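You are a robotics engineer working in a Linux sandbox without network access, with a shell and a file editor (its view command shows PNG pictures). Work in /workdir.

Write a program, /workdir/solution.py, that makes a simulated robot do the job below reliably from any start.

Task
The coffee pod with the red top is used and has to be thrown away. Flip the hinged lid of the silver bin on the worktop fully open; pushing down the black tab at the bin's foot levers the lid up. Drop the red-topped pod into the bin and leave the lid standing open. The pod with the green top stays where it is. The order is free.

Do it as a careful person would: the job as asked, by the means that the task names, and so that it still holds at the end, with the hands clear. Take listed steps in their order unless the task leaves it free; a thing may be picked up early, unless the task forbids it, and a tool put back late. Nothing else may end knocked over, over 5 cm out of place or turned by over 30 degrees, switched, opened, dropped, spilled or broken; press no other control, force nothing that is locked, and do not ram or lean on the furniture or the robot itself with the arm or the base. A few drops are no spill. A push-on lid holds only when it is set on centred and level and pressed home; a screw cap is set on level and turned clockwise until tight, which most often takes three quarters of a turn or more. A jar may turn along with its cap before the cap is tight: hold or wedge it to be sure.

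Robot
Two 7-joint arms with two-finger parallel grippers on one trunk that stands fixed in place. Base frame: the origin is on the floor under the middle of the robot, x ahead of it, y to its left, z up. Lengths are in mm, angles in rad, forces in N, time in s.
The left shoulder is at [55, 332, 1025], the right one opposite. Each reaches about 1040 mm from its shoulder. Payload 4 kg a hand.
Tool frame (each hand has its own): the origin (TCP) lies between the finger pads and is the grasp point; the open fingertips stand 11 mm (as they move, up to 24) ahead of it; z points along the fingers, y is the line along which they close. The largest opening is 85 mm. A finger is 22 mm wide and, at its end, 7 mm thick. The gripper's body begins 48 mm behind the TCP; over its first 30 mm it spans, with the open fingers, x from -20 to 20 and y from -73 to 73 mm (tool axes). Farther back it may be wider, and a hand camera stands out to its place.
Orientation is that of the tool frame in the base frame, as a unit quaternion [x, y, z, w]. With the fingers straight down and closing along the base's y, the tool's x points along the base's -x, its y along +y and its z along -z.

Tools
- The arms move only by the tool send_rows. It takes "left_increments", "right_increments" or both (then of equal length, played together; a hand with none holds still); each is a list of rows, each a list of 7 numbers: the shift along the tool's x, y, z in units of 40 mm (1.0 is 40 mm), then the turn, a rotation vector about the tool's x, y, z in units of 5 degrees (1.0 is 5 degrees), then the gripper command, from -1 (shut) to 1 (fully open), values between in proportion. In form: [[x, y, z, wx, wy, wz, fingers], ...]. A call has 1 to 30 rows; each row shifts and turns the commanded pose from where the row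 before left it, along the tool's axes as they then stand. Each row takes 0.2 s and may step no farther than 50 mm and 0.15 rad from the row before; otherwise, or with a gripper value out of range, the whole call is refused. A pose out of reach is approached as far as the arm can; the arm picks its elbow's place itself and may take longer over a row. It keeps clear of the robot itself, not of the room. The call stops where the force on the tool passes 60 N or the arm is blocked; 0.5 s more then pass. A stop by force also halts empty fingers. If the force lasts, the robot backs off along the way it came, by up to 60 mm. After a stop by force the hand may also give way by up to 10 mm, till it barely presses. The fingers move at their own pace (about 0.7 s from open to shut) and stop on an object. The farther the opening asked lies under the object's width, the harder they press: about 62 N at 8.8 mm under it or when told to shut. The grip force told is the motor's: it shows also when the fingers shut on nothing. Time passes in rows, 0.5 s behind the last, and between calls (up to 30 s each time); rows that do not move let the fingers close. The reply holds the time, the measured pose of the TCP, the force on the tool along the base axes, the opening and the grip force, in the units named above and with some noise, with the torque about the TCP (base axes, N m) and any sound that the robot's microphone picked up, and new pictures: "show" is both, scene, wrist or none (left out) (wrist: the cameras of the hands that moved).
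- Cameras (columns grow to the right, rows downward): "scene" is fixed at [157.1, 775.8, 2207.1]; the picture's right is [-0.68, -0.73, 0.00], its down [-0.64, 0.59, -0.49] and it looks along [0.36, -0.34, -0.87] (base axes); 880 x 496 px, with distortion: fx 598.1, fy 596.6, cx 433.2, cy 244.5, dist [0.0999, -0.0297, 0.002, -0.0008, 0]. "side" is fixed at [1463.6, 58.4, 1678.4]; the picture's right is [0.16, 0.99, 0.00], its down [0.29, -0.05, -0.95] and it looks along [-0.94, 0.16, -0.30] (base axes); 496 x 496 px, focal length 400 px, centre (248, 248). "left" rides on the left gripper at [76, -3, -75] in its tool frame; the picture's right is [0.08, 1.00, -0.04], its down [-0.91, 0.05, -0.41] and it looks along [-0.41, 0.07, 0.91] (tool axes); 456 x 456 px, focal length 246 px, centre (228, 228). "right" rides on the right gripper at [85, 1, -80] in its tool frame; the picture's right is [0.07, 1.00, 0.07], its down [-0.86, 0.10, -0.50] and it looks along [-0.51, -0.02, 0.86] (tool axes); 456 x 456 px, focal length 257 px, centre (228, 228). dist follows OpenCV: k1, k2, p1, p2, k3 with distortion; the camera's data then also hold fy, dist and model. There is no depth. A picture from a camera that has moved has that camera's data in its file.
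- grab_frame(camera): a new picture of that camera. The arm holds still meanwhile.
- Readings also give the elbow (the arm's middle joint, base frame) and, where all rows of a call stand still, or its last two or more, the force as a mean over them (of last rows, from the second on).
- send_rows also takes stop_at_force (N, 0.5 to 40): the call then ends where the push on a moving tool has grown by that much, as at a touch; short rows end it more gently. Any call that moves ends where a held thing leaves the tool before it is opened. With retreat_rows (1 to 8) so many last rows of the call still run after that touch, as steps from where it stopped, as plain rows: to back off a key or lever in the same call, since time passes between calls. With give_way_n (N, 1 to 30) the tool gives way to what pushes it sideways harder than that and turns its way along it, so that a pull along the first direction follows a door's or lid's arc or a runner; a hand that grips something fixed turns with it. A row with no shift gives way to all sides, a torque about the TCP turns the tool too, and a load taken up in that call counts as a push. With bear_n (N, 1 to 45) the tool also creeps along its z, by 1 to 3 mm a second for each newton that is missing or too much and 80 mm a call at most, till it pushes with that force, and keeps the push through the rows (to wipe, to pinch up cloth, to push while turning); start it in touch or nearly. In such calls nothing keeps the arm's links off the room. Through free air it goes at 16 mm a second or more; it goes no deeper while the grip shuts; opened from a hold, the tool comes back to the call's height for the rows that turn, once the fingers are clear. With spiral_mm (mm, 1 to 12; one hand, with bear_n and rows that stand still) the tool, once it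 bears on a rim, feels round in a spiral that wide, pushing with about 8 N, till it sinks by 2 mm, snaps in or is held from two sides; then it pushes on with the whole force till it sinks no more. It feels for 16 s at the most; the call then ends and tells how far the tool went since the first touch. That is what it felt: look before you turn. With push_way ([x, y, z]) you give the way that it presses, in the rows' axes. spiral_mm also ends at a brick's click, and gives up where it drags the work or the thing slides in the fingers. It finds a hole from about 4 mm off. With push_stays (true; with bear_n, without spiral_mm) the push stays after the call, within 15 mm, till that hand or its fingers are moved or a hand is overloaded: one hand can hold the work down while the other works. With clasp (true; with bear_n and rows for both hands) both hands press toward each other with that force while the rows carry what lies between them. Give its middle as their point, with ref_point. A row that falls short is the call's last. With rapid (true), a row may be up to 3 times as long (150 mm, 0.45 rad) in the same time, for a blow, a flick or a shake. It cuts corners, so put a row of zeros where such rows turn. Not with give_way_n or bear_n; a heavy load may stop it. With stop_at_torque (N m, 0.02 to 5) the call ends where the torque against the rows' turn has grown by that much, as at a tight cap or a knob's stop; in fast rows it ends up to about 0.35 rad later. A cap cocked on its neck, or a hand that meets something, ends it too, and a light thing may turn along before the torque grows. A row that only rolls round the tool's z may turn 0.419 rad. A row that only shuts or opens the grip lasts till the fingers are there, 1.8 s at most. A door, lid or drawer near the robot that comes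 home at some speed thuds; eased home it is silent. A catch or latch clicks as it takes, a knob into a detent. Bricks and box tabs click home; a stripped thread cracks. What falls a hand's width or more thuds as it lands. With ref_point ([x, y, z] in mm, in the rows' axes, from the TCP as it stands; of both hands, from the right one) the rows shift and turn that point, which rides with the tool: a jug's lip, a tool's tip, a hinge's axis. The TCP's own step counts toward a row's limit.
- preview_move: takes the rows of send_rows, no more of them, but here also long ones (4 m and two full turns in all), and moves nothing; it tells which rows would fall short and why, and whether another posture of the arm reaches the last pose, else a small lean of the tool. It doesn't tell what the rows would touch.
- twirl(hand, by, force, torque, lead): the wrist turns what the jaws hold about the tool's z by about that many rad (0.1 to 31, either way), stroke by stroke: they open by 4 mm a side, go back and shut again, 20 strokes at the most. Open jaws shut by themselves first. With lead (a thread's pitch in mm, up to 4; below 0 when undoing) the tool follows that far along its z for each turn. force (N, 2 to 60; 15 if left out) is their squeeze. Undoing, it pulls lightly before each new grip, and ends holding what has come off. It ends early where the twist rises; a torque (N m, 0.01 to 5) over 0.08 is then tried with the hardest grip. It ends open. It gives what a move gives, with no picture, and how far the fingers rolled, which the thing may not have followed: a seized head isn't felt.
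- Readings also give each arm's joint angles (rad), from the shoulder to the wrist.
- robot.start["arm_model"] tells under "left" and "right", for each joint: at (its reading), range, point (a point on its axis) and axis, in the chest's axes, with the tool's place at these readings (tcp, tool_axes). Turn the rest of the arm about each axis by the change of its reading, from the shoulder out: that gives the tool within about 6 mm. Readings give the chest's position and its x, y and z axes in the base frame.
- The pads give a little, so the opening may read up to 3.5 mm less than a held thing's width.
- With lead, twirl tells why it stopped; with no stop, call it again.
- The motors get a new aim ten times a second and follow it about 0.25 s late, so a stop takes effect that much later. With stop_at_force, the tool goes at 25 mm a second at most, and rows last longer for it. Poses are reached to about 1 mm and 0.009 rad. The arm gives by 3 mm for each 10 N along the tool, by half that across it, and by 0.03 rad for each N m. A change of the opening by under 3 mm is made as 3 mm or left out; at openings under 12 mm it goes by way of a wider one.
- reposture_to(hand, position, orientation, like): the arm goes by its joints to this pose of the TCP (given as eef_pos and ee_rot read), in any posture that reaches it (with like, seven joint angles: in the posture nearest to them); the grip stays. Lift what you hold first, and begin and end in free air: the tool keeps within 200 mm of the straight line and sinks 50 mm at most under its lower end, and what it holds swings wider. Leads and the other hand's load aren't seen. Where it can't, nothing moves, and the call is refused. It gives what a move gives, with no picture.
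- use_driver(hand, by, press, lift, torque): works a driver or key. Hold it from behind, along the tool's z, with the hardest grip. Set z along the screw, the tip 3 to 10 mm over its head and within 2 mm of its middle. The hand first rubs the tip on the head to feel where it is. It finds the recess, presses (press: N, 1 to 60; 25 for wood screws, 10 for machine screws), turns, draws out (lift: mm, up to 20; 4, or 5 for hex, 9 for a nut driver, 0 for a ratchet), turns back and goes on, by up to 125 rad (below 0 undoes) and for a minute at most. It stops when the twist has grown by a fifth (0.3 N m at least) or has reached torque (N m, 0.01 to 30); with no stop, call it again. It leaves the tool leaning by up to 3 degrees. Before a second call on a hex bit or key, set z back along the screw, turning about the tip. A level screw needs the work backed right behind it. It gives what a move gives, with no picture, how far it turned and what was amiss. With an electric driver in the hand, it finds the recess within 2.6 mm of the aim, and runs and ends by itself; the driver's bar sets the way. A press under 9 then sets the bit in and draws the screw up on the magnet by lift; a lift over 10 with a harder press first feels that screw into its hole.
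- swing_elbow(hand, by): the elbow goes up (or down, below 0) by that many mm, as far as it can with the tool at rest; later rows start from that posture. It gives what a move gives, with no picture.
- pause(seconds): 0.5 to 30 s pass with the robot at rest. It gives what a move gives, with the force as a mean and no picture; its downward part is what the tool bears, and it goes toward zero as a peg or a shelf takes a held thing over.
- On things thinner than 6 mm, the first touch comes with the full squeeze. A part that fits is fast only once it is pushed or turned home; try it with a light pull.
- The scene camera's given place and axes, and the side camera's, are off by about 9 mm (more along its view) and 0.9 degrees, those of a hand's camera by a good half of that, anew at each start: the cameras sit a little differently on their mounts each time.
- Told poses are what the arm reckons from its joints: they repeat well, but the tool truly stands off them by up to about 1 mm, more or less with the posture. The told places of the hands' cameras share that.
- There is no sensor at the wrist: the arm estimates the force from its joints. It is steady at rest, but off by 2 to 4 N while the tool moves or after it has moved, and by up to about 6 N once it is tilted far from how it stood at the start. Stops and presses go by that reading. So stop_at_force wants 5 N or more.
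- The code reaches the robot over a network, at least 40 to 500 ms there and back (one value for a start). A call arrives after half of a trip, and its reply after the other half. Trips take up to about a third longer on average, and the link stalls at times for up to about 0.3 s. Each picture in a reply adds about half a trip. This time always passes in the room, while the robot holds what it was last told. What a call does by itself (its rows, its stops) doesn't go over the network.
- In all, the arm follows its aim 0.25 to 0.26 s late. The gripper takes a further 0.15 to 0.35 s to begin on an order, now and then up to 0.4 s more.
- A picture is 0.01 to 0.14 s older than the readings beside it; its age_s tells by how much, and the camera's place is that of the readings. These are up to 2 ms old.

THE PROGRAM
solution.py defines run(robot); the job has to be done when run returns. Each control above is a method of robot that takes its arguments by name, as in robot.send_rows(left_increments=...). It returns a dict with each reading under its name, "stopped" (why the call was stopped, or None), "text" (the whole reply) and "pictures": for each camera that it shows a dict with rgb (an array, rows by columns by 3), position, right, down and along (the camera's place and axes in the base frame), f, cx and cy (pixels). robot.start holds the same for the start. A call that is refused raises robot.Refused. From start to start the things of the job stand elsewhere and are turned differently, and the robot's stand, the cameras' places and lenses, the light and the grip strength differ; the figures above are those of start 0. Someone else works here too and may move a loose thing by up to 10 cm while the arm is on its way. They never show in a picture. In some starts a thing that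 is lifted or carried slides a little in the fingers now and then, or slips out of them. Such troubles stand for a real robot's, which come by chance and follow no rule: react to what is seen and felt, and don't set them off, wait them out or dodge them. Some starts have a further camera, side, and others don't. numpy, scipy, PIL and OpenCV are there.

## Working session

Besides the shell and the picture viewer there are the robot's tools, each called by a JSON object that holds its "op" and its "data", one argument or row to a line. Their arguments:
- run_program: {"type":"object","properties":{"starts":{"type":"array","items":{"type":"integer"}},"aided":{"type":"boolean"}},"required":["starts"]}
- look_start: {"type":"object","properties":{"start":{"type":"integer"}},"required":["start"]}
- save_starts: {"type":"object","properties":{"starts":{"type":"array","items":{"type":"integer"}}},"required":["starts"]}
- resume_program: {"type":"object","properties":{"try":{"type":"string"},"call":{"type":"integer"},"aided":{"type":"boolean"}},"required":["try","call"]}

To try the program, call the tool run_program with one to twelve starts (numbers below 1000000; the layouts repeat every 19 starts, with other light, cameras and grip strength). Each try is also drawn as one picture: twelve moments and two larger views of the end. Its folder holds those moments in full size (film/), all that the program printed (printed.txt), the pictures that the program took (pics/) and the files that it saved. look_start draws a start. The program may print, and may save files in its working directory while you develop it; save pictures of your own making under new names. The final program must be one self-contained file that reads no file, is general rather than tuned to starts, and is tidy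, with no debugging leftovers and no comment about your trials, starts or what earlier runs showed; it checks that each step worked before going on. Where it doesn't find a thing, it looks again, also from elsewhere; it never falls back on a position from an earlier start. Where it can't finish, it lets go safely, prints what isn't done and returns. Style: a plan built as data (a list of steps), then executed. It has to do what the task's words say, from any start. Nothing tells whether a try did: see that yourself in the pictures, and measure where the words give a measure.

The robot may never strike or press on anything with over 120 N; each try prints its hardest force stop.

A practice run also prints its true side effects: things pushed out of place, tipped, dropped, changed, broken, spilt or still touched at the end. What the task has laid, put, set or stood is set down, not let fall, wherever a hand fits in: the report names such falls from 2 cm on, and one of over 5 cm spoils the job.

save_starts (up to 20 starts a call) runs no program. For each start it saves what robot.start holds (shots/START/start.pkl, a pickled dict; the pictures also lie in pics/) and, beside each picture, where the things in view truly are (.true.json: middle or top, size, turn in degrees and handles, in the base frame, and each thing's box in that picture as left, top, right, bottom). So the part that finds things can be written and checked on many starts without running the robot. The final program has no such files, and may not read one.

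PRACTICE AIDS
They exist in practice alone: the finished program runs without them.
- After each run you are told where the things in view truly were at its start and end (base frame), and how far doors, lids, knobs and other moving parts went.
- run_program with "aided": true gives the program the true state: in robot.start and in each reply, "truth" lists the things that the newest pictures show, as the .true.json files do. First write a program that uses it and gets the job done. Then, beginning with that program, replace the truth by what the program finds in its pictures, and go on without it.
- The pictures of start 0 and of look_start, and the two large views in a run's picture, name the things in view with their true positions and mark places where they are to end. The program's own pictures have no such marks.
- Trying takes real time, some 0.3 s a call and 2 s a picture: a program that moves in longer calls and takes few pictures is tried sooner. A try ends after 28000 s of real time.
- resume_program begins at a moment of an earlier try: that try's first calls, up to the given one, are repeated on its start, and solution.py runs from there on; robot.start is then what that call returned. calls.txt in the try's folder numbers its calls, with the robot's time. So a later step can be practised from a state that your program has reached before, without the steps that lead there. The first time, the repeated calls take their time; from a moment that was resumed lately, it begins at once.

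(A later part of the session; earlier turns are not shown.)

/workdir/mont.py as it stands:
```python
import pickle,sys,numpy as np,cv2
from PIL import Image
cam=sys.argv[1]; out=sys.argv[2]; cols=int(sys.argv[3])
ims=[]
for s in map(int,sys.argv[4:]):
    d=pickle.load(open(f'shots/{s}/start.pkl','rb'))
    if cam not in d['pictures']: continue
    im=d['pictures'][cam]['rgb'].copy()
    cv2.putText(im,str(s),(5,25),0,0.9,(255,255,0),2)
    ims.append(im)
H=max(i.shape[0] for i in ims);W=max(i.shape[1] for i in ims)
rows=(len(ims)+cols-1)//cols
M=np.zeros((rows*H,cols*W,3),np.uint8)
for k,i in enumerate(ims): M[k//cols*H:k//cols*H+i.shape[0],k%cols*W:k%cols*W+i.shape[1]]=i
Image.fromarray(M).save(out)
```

View /workdir/v/a.png

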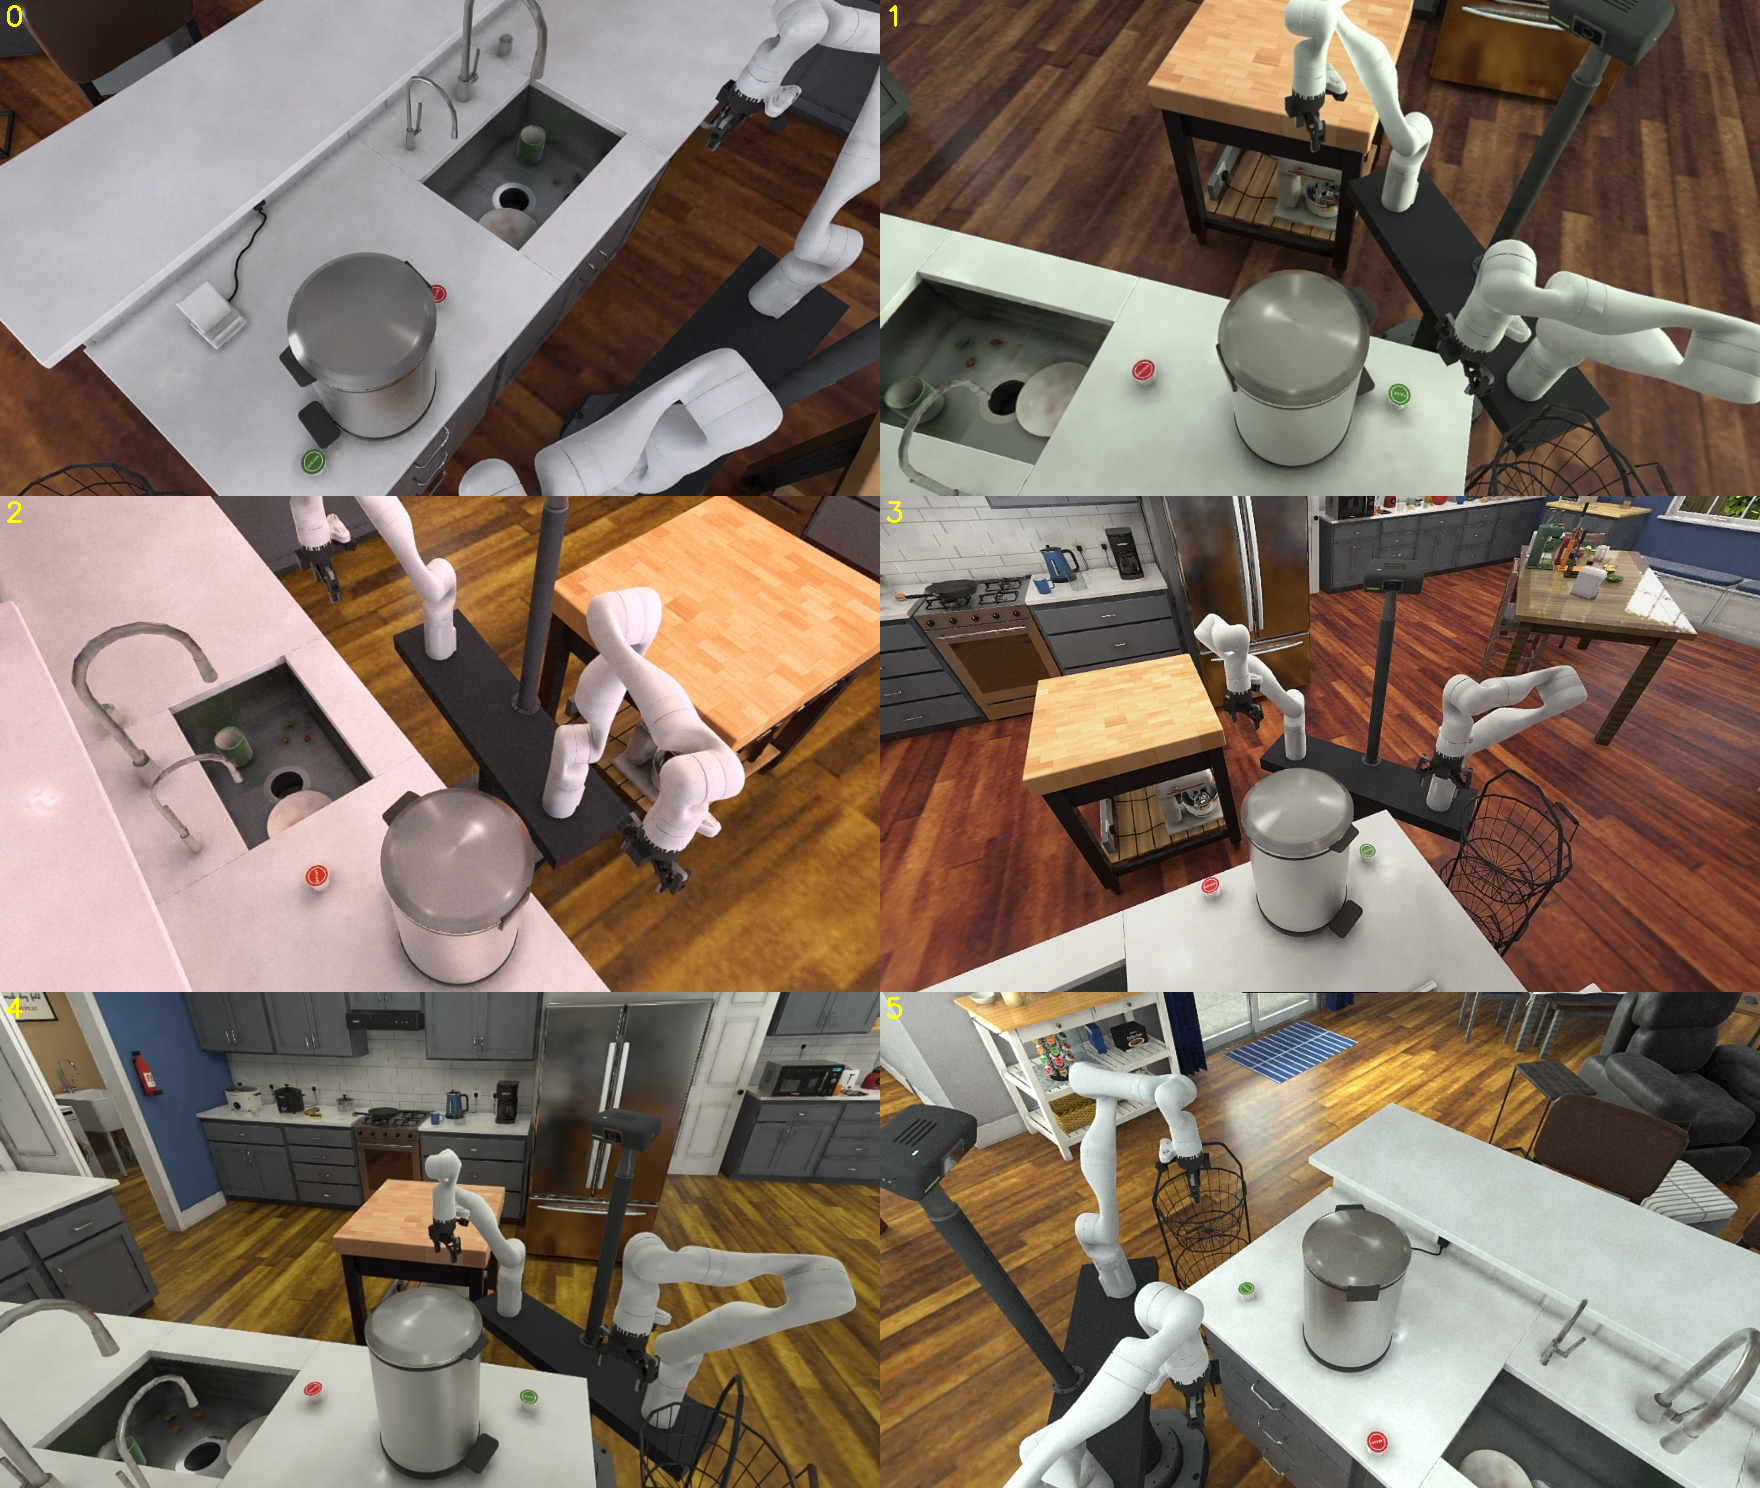

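View /workdir/v/b.png

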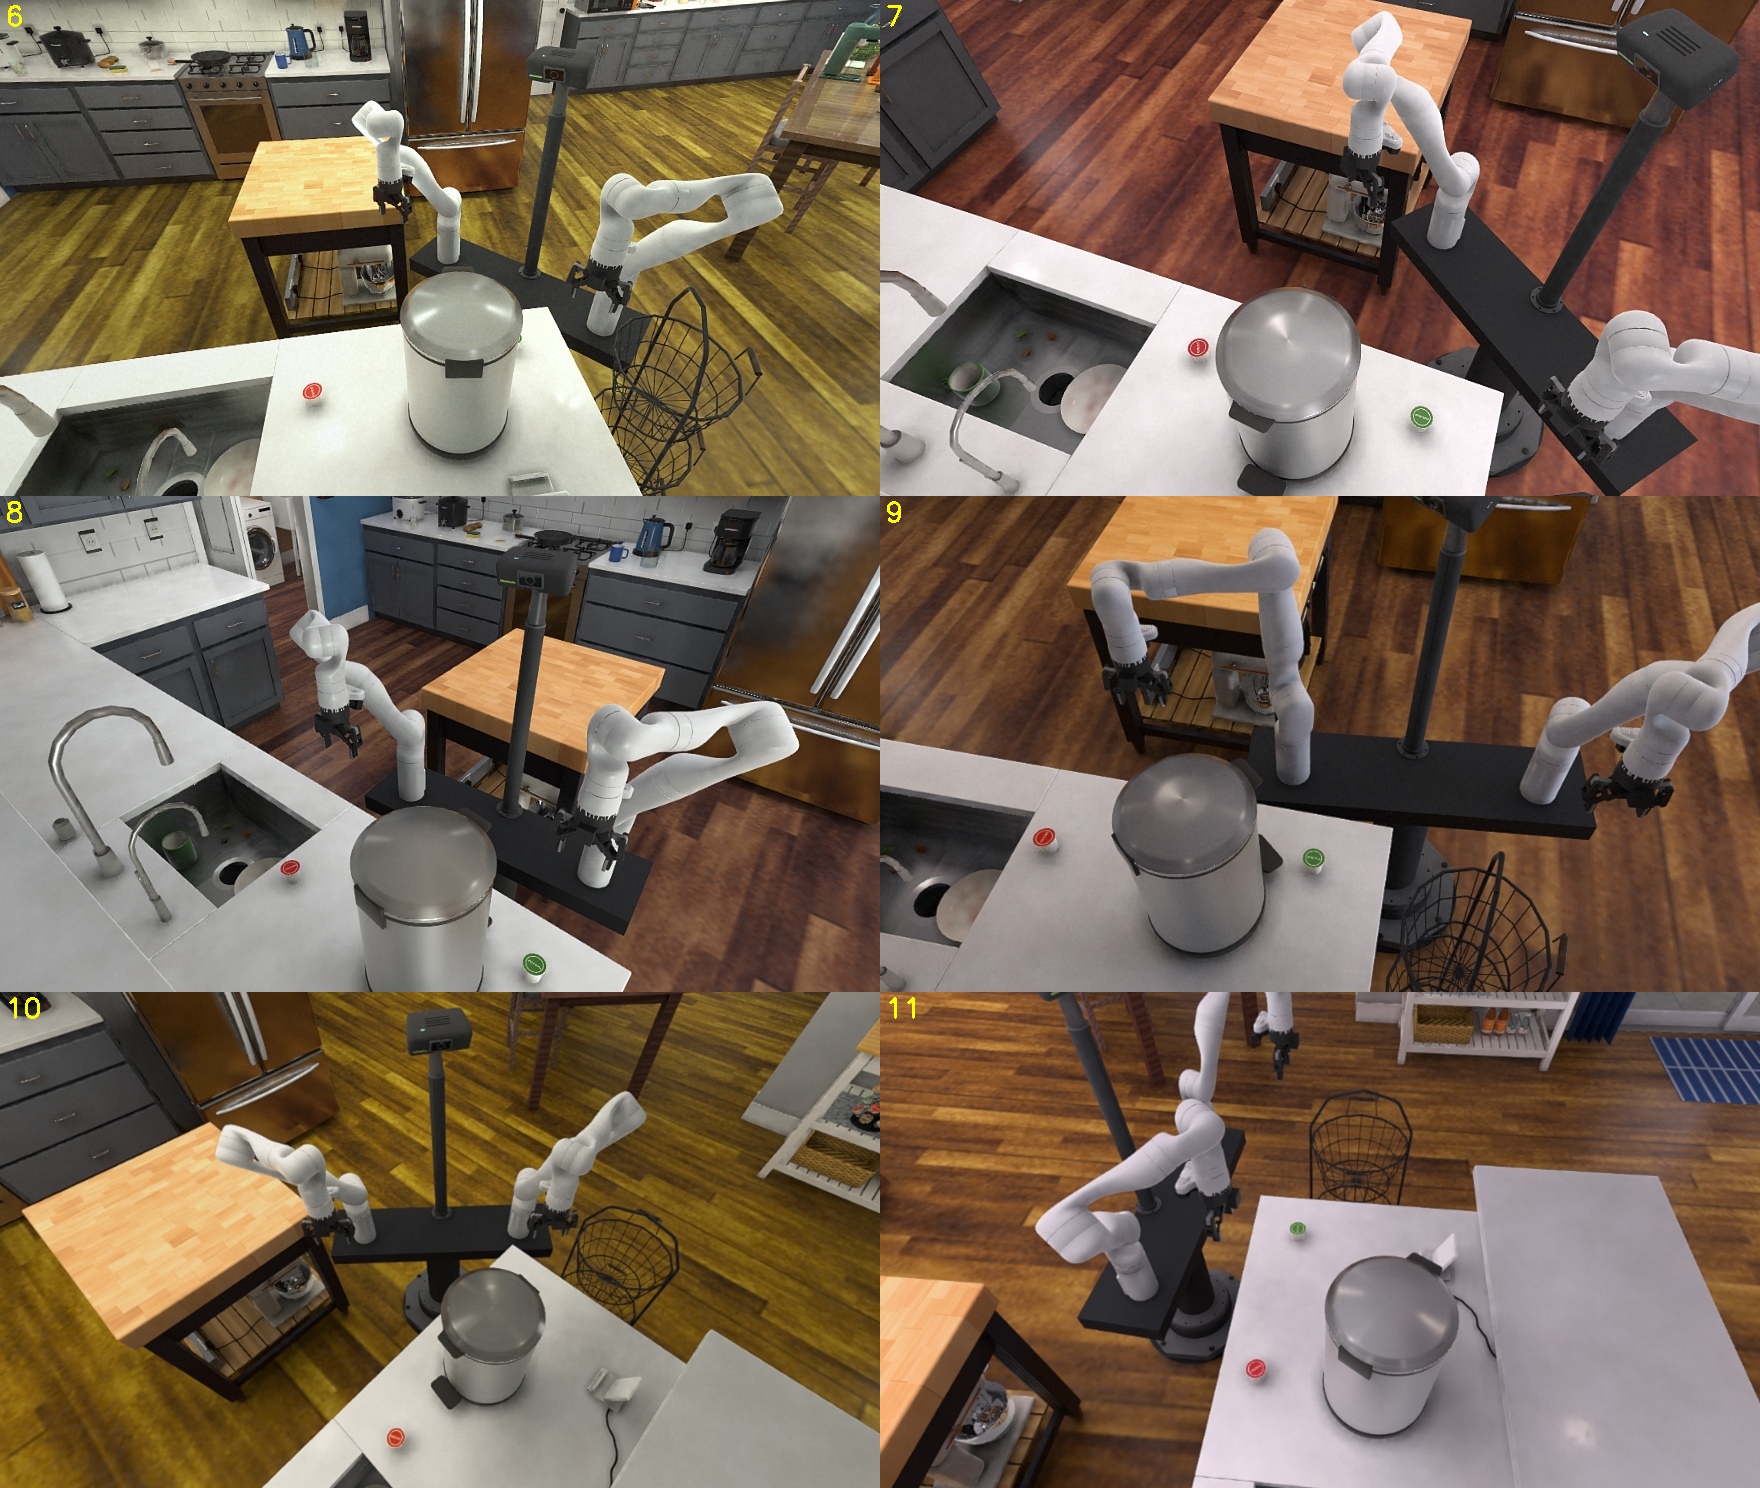

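View /workdir/v/c.png

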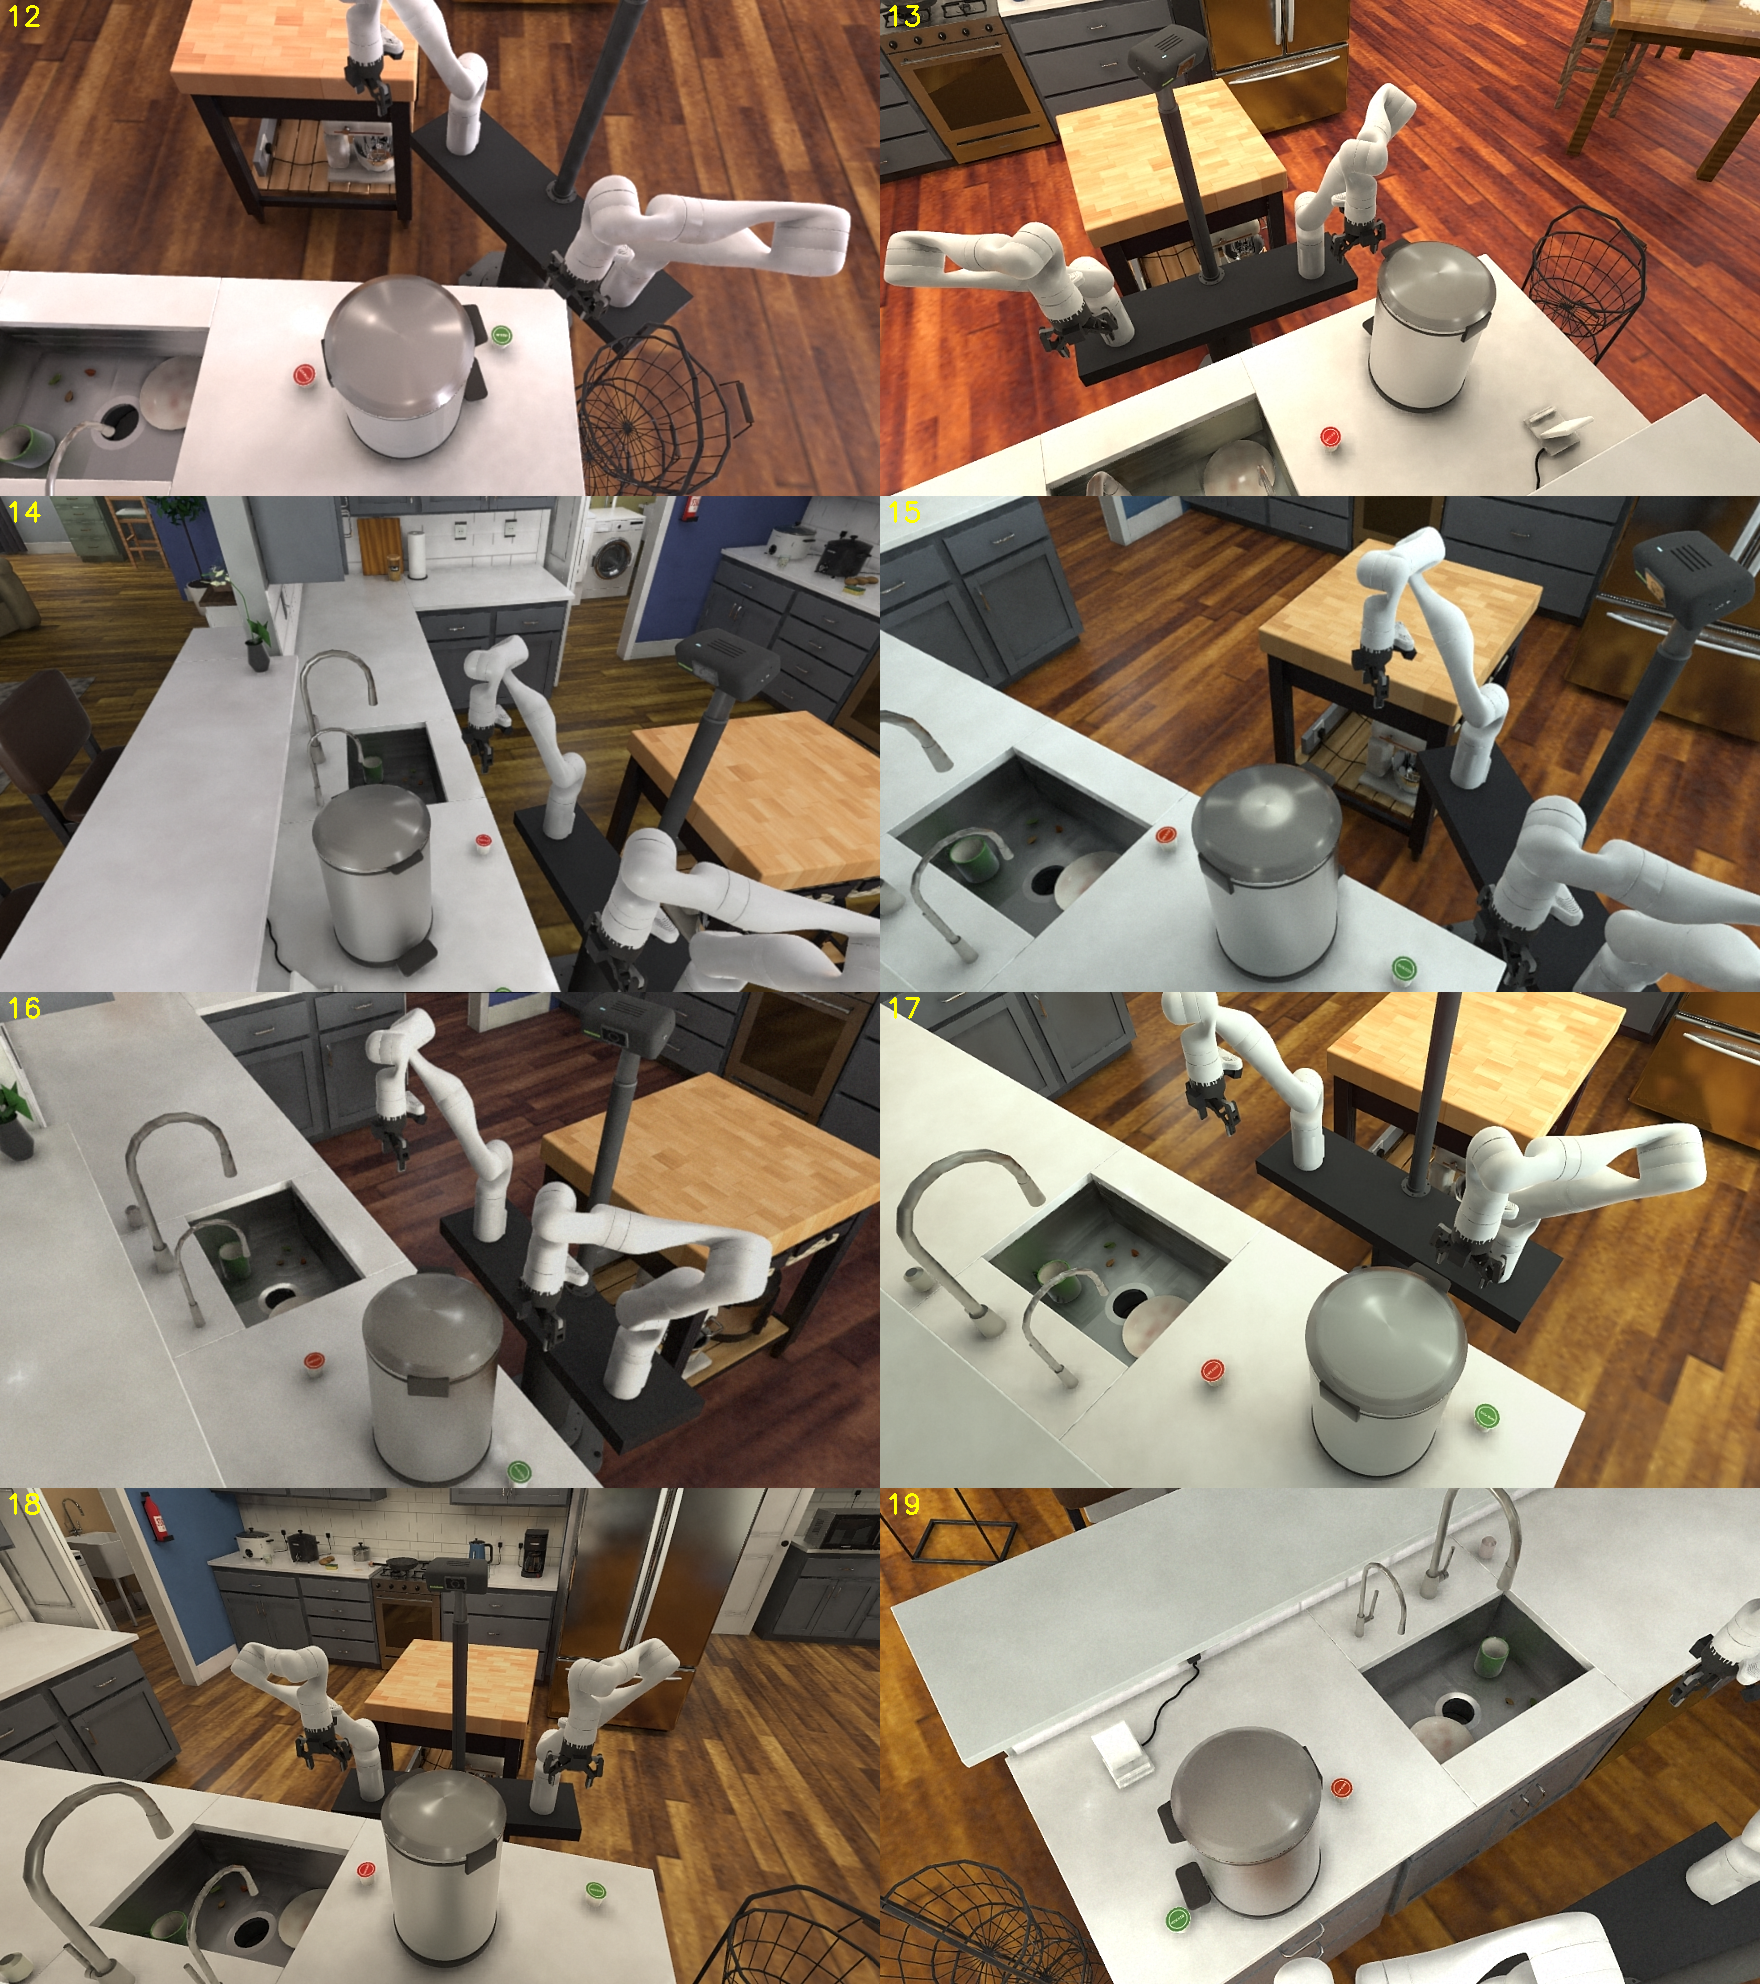

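{"op": "save_starts", "data": {
  "starts": [20,21,22,23,24,25,26,27,28,29,30,31,32,33,34,35,36,37,38,39]
}}

```text
shots/20: start.pkl, pics/000_scene.true.json, pics/000_right.true.json, pics/000_left.true.json, pics/000_side.true.json
shots/21: start.pkl, pics/000_scene.true.json, pics/000_right.true.json, pics/000_left.true.json, pics/000_side.true.json
shots/22: start.pkl, pics/000_scene.true.json, pics/000_right.true.json, pics/000_left.true.json, pics/000_side.true.json
shots/23: start.pkl, pics/000_scene.true.json, pics/000_right.true.json, pics/000_left.true.json, pics/000_side.true.json
shots/24: start.pkl, pics/000_scene.true.json, pics/000_right.true.json, pics/000_left.true.json, pics/000_side.true.json
shots/25: start.pkl, pics/000_scene.true.json, pics/000_right.true.json, pics/000_left.true.json, pics/000_side.true.json
shots/26: start.pkl, pics/000_scene.true.json, pics/000_right.true.json, pics/000_left.true.json, pics/000_side.true.json
shots/27: start.pkl, pics/000_scene.true.json, pics/000_right.true.json, pics/000_left.true.json, pics/000_side.true.json
shots/28: start.pkl, pics/000_scene.true.json, pics/000_right.true.json, pics/000_left.true.json, pics/000_side.true.json
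shots/29: start.pkl, pics/000_scene.true.json, pics/000_right.true.json, pics/000_left.true.json, pics/000_side.true.json
shots/30: start.pkl, pics/000_scene.true.json, pics/000_right.true.json, pics/000_left.true.json, pics/000_side.true.json
shots/31: start.pkl, pics/000_scene.true.json, pics/000_right.true.json, pics/000_left.true.json, pics/000_side.true.json
shots/32: start.pkl, pics/000_scene.true.json, pics/000_right.true.json, pics/000_left.true.json, pics/000_side.true.json
shots/33: start.pkl, pics/000_scene.true.json, pics/000_right.true.json, pics/000_left.true.json, pics/000_side.true.json
shots/34: start.pkl, pics/000_scene.true.json, pics/000_right.true.json, pics/000_left.true.json, pics/000_side.true.json
shots/35: start.pkl, pics/000_scene.true.json, pics/000_right.true.json, pics/000_left.true.json, pics/000_side.true.json
shots/36: start.pkl, pics/000_scene.true.json, pics/000_right.true.json, pics/000_left.true.json, pics/000_side.true.json
shots/37: start.pkl, pics/000_scene.true.json, pics/000_right.true.json, pics/000_left.true.json, pics/000_side.true.json
shots/38: start.pkl, pics/000_scene.true.json, pics/000_right.true.json, pics/000_left.true.json, pics/000_side.true.json
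shots/39: start.pkl, pics/000_scene.true.json, pics/000_right.true.json, pics/000_left.true.json, pics/000_side.true.json
```

```bash
cd /workdir; python3 mont.py side v/a.png 4 1 2 3 5 7 9 10 11 ; python3 mont.py left v/b.png 4 1 3 5 7 8 13 16 17
```

```text
(no output)
```

View /workdir/v/a.png

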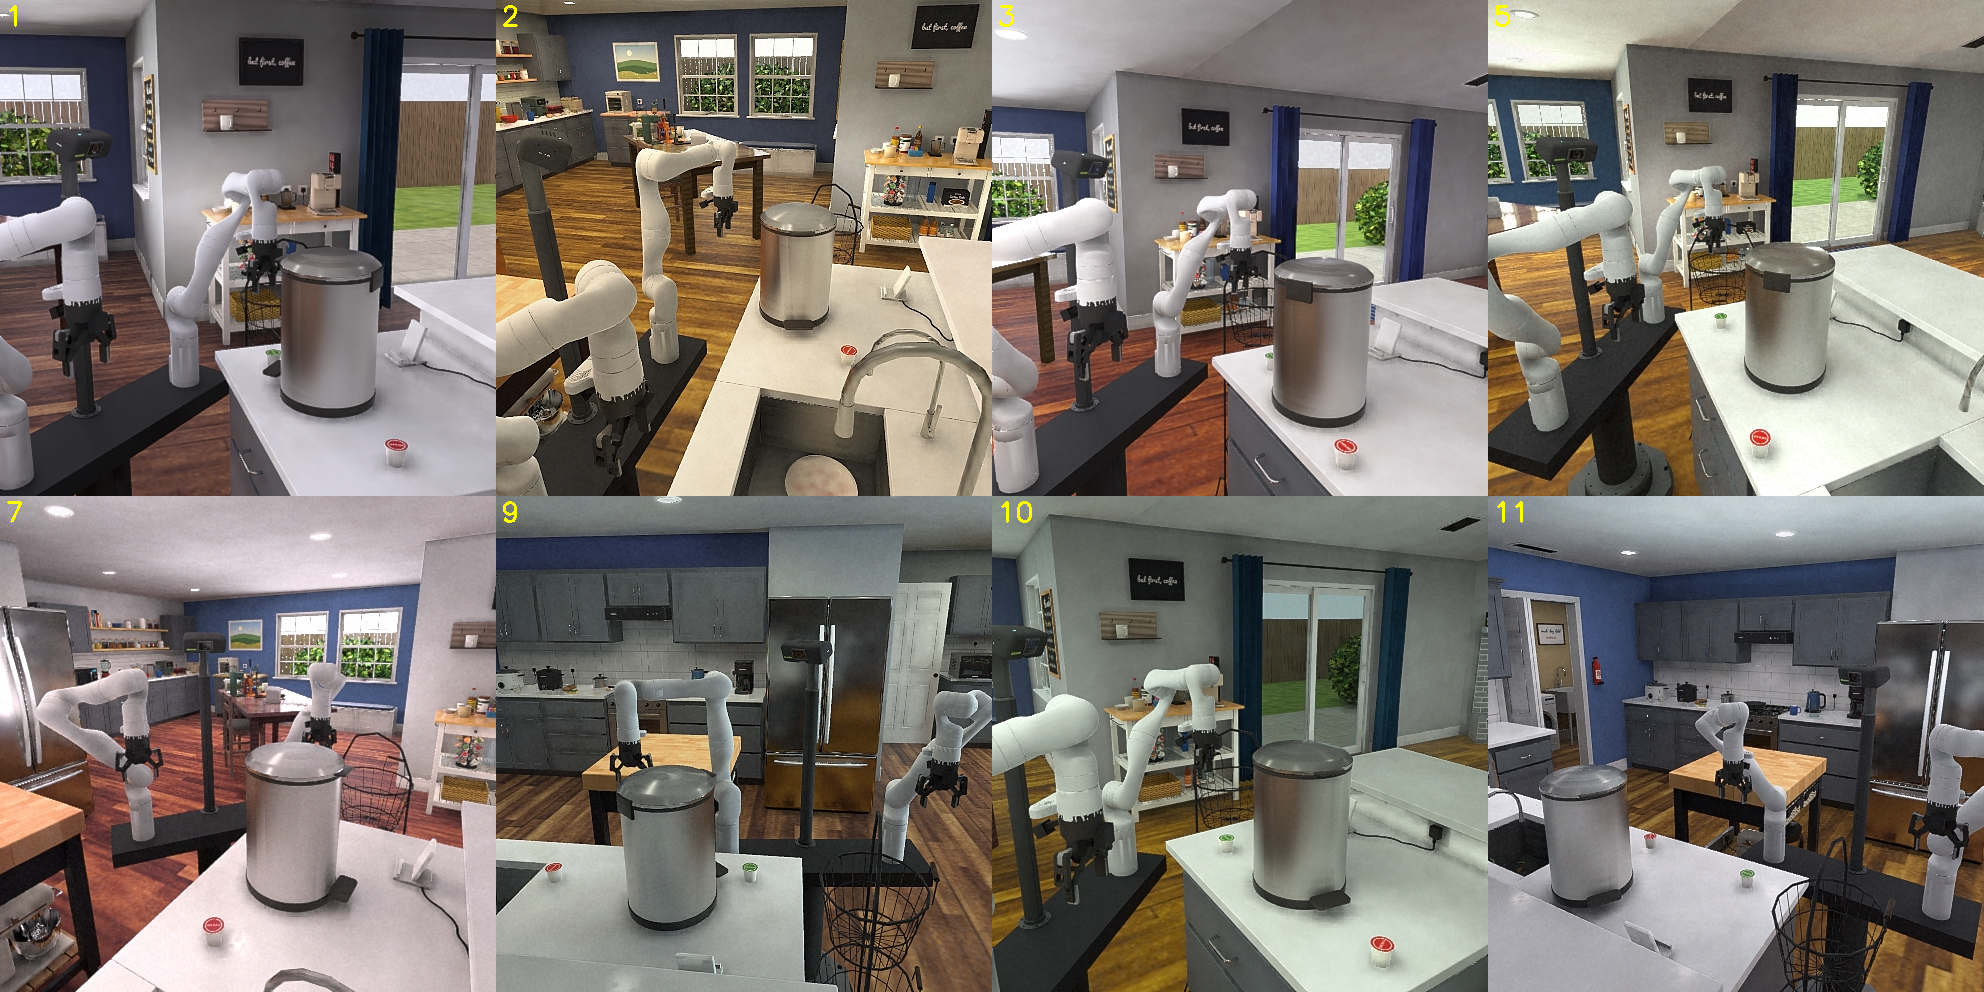

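View /workdir/v/b.png

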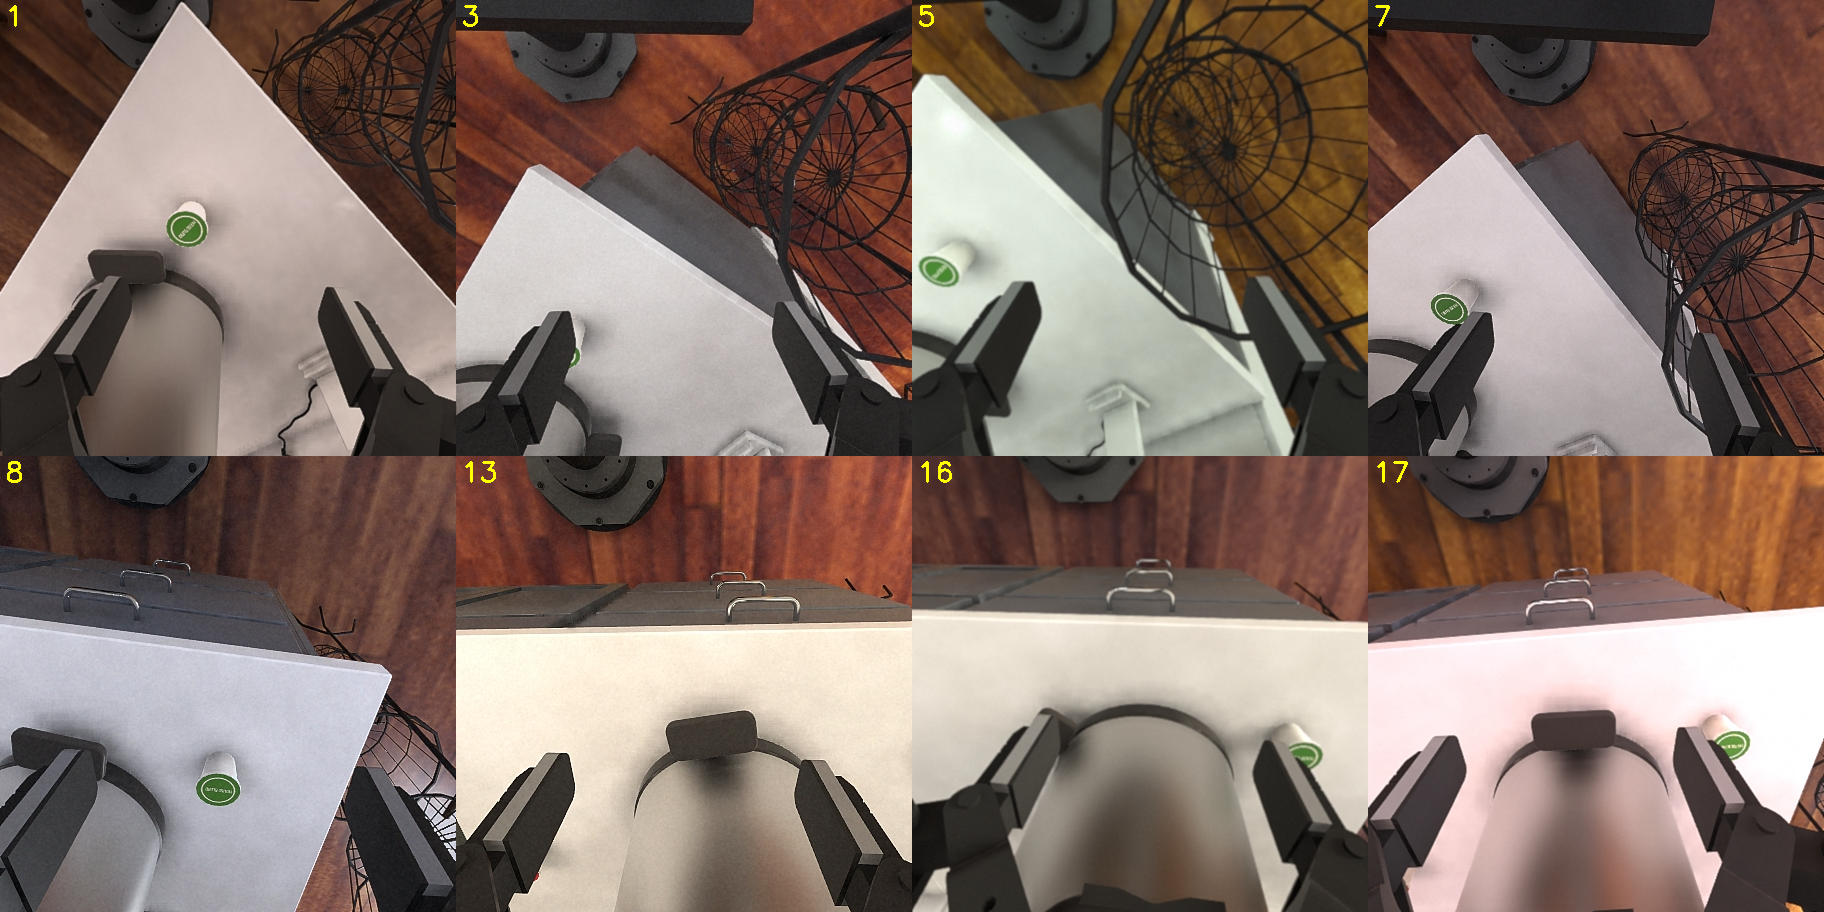

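```bash
cd /workdir; cat > common.py <<'E'
import pickle,json,glob,numpy as np
def load(s):
    d=pickle.load(open(f'/workdir/shots/{s}/start.pkl','rb'))
    th={}
    for f in glob.glob(f'/workdir/shots/{s}/pics/*.true.json'):
        for t in json.load(open(f))['things']: th[t['name']]=t
    return d,th
def truth(th):
    l=th['trash can lid']; h=np.array(l['handles'][0]); p=np.array(l['pivot'])
    u=(h-p)[:2]; u/=np.linalg.norm(u)
    c=np.array(l['centre'][:2])-0.7*u
    z=th['dark roast pod']['foot_top_z'][0]
    return dict(c=c,yaw=np.arctan2(u[1],u[0]),z=z,red=np.array(th['dark roast pod']['centre'][:2]),green=np.array(th['house blend pod']['centre'][:2]) if 'house blend pod' in th else None)
E
python3 - <<'E'
from common import *
for s in range(40):
    d,th=load(s); t=truth(th)
    print(s,s%19,'side' in d['pictures'],t['c'].round(),round(np.degrees(t['yaw'])),t['z'],t['red'],t['green'],th['dark roast pod']['size'],th['dark roast pod']['tilt'],th['trash can lid']['now'],th['trash can lid']['pivot'][2]-t['z'], d['pictures']['left']['f'],d['pictures']['left']['rgb'].shape, d['pictures']['scene'].get('model'))
E
```

```text
0 0 True [536. 583.] 87 912.0 [589. 360.] [493. 785.] [47.0, 45.0, 43.0] 0 -0.0 349.0 245.5 (456, 456, 3) radial
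1 1 True [649. 214.] -178 908.0 [912.  18.] [437. 288.] [47.0, 45.0, 43.0] 0 -0.0 349.0 246.9 (456, 456, 3) radial
2 2 True [489. 518.] -72 909.0 [703. 286.] [436. 771.] [47.0, 45.0, 43.0] 0 -0.0 349.0 266.7 (456, 456, 3) radial
3 3 True [730.  79.] 78 920.0 [ 846. -138.] [551. 201.] [47.0, 45.0, 43.0] 0 -0.0 349.0 267.0 (456, 456, 3) radial
4 4 True [721.  65.] 108 921.0 [ 909. -216.] [474. 165.] [47.0, 45.0, 43.0] 0 -0.0 349.0 259.1 (456, 456, 3) radial
5 5 True [749. -89.] 83 910.0 [ 744. -412.] [483.  83.] [47.0, 45.0, 43.0] 0 -0.0 349.0 256.2 (456, 456, 3) radial
6 6 True [718. 156.] -144 916.0 [ 910. -157.] [462. 175.] [47.0, 45.0, 43.0] 0 -0.0 349.0 270.8 (456, 456, 3) radial
7 7 True [750.  15.] 35 906.0 [ 870. -242.] [519. 150.] [47.0, 45.0, 43.0] 0 -0.0 349.0 262.3 (456, 456, 3) radial
8 8 True [664. 132.] 169 914.0 [ 652. -278.] [549. 328.] [47.0, 45.0, 43.0] 0 -0.0 349.0 299.7 (456, 456, 3) radial
9 9 True [ 539. -463.] 134 906.0 [ 440. -843.] None [47.0, 45.0, 43.0] 0 -0.0 349.0 309.7 (456, 456, 3) radial
10 10 True [708. 118.] -53 909.0 [ 910. -140.] [467. 248.] [47.0, 45.0, 43.0] 0 -0.0 349.0 246.8 (456, 456, 3) radial
11 11 True [ 801. -587.] 64 913.0 [ 518. -616.] [ 525. -175.] [47.0, 45.0, 43.0] 0 -0.0 349.0 271.3 (456, 456, 3) radial
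12 12 True [727. 252.] 156 924.0 [868.  85.] [473. 280.] [47.0, 45.0, 43.0] 0 -0.0 349.0 255.6 (456, 456, 3) radial
13 13 True [625. 390.] -169 907.0 [717. 103.] [504. 654.] [47.0, 45.0, 43.0] 0 -0.0 349.0 289.6 (456, 456, 3) radial
14 14 True [739. -34.] 110 915.0 [ 411. -178.] [534. 253.] [47.0, 45.0, 43.0] 0 -0.0 349.0 248.7 (456, 456, 3) radial
15 15 True [700.  85.] -144 906.0 [ 905. -167.] [485. 256.] [47.0, 45.0, 43.0] 0 -0.0 349.0 278.3 (456, 456, 3) radial
16 16 True [609. 336.] -121 918.0 [771.  71.] [509. 511.] [47.0, 45.0, 43.0] 0 -0.0 349.0 271.1 (456, 456, 3) radial
17 17 True [642. 330.] -179 913.0 [785.  25.] [521. 512.] [47.0, 45.0, 43.0] 0 -0.0 349.0 274.8 (456, 456, 3) radial
18 18 True [664.  31.] -139 921.0 [ 583. -185.] [581. 398.] [47.0, 45.0, 43.0] 0 -0.0 349.0 251.5 (456, 456, 3) radial
19 0 True [536. 583.] 87 912.0 [589. 360.] [493. 785.] [47.0, 45.0, 43.0] 0 -0.0 349.0 246.8 (456, 456, 3) radial
20 1 True [649. 214.] -178 908.0 [912.  18.] [437. 288.] [47.0, 45.0, 43.0] 0 -0.0 349.0 282.8 (456, 456, 3) radial
21 2 True [489. 518.] -72 909.0 [703. 286.] [436. 771.] [47.0, 45.0, 43.0] 0 -0.0 349.0 291.6 (456, 456, 3) radial
22 3 True [730.  79.] 78 920.0 [ 846. -138.] [551. 201.] [47.0, 45.0, 43.0] 0 -0.0 349.0 287.3 (456, 456, 3) radial
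23 4 True [721.  65.] 108 921.0 [ 909. -216.] [474. 165.] [47.0, 45.0, 43.0] 0 -0.0 349.0 283.9 (456, 456, 3) radial
24 5 True [749. -89.] 83 910.0 [ 744. -412.] [483.  83.] [47.0, 45.0, 43.0] 0 -0.0 349.0 251.2 (456, 456, 3) radial
25 6 True [718. 156.] -144 916.0 [ 910. -157.] [462. 175.] [47.0, 45.0, 43.0] 0 -0.0 349.0 271.0 (456, 456, 3) radial
26 7 True [750.  15.] 35 906.0 [ 870. -242.] [519. 150.] [47.0, 45.0, 43.0] 0 -0.0 349.0 255.8 (456, 456, 3) radial
27 8 True [664. 132.] 169 914.0 [ 652. -278.] [549. 328.] [47.0, 45.0, 43.0] 0 -0.0 349.0 277.8 (456, 456, 3) radial
28 9 True [ 539. -463.] 134 906.0 [ 440. -843.] None [47.0, 45.0, 43.0] 0 -0.0 349.0 278.7 (456, 456, 3) radial
29 10 True [708. 118.] -53 909.0 [ 910. -140.] [467. 248.] [47.0, 45.0, 43.0] 0 -0.0 349.0 286.4 (456, 456, 3) radial
30 11 True [ 801. -587.] 64 913.0 [ 518. -616.] [ 525. -175.] [47.0, 45.0, 43.0] 0 -0.0 349.0 311.3 (456, 456, 3) radial
31 12 True [727. 252.] 156 924.0 [868.  85.] [473. 280.] [47.0, 45.0, 43.0] 0 -0.0 349.0 293.9 (456, 456, 3) radial
32 13 True [625. 390.] -169 907.0 [717. 103.] [504. 654.] [47.0, 45.0, 43.0] 0 -0.0 349.0 256.9 (456, 456, 3) radial
33 14 True [739. -34.] 110 915.0 [ 411. -178.] [534. 253.] [47.0, 45.0, 43.0] 0 -0.0 349.0 275.4 (456, 456, 3) radial
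34 15 True [700.  85.] -144 906.0 [ 905. -167.] [485. 256.] [47.0, 45.0, 43.0] 0 -0.0 349.0 292.6 (456, 456, 3) radial
35 16 True [609. 336.] -121 918.0 [771.  71.] [509. 511.] [47.0, 45.0, 43.0] 0 -0.0 349.0 269.0 (456, 456, 3) radial
36 17 True [642. 330.] -179 913.0 [785.  25.] [521. 512.] [47.0, 45.0, 43.0] 0 -0.0 349.0 270.7 (456, 456, 3) radial
37 18 True [664.  31.] -139 921.0 [ 583. -185.] [581. 398.] [47.0, 45.0, 43.0] 0 -0.0 349.0 248.5 (456, 456, 3) radial
38 0 True [536. 583.] 87 912.0 [589. 360.] [493. 785.] [47.0, 45.0, 43.0] 0 -0.0 349.0 299.6 (456, 456, 3) radial
39 1 True [649. 214.] -178 908.0 [912.  18.] [437. 288.] [47.0, 45.0, 43.0] 0 -0.0 349.0 271.4 (456, 456, 3) radial
```

```bash
cd /workdir; cat > solution.py <<'E'
import numpy as np, pickle
from scipy.spatial.transform import Rotation as Rot
def run(robot):
    S={'r':robot.start,'g':1.0}
    def pose():
        r=S['r']; return np.array(r['left_eef_pos']),Rot.from_quat(r['left_ee_rot']).as_matrix()
    def rep(tag):
        r=S['r']
        tr={t['name']:t for t in (r.get('truth') or {}).get('things',[])} if isinstance(r.get('truth'),dict) else {t['name']:t for t in (r.get('truth') or [])}
        print(tag,r['t'],r['left_eef_pos'],r['left_ft_force'],r['left_width'],r['stopped'],[(n[-5:],t.get('now')) for n,t in tr.items() if 'now' in t],r['left_joint angles'])
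    def go(p,R,step=30,**kw):
        p0,R0=pose(); rv=Rot.from_matrix(R0.T@R).as_rotvec()
        n=max(1,int(np.ceil(max(np.linalg.norm(p-p0)/step,np.linalg.norm(rv)/0.12))))
        rows=[];Rc=R0
        for i in range(n):
            rows.append([*(Rc.T@(p-p0)/n/40),*(np.degrees(rv)/n/5),S['g']]); Rc=Rc@Rot.from_rotvec(rv/n).as_matrix()
        S['r']=robot.send_rows(left_increments=[[float(x) for x in r] for r in rows],**kw); rep('go')
    R0=pose()[1]
    R=Rot.from_rotvec([0,-np.radians(25),0]).as_matrix()@R0
    print(R[:,2])
    S['g']=-1
    tip=np.array([485,327,957.])
    go(np.array([380,327,1100.]),R,show='both')
    print(S['r']['text']); print(S['r'].keys())
    robot.grab_frame(camera='side')
    go(tip-R[:,2]*24+[0,0,20],R,show='both')
    for dz in [4,0,-4,-8,-12,-16,-20,-24,-28,-32,-36]:
        go(tip-R[:,2]*24+[0,0,dz],R,step=4,show='scene')
        if S['r']['left_ft_force'][2]>40: break
    print(S['r']['text'])
    robot.grab_frame(camera='side')
    go(tip-R[:,2]*24+[0,0,20],R,step=5,show='both')
    go(np.array([330,327,1100.]),R,show='both')
    go(np.array([330,327,1450.]),R0,show='both')
    go(np.array([500,327,1450.]),R0,show='both')
    go(np.array([620,327,1380.]),R0,show='both')
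    robot.grab_frame(camera='side')
    r=robot.preview_move(left_increments=[[-10,0,0,0,0,0,1]]); print(r)
    go(np.array([400,327,1400.]),R0,show='both')
    S['r']=robot.reposture_to(hand='left',position=[300,500,1400],orientation=[0,1,0,0],like=[-0.6,0.2,0,1.3,0,1.5,-1.9]); rep('rp'); print(S['r']['text'])
    S['r']=robot.pause(seconds=10); print(S['r']['text'])
    r=robot.grab_frame(camera='scene'); print(r['text'],r.keys())
E
```

```text
(no output)
```

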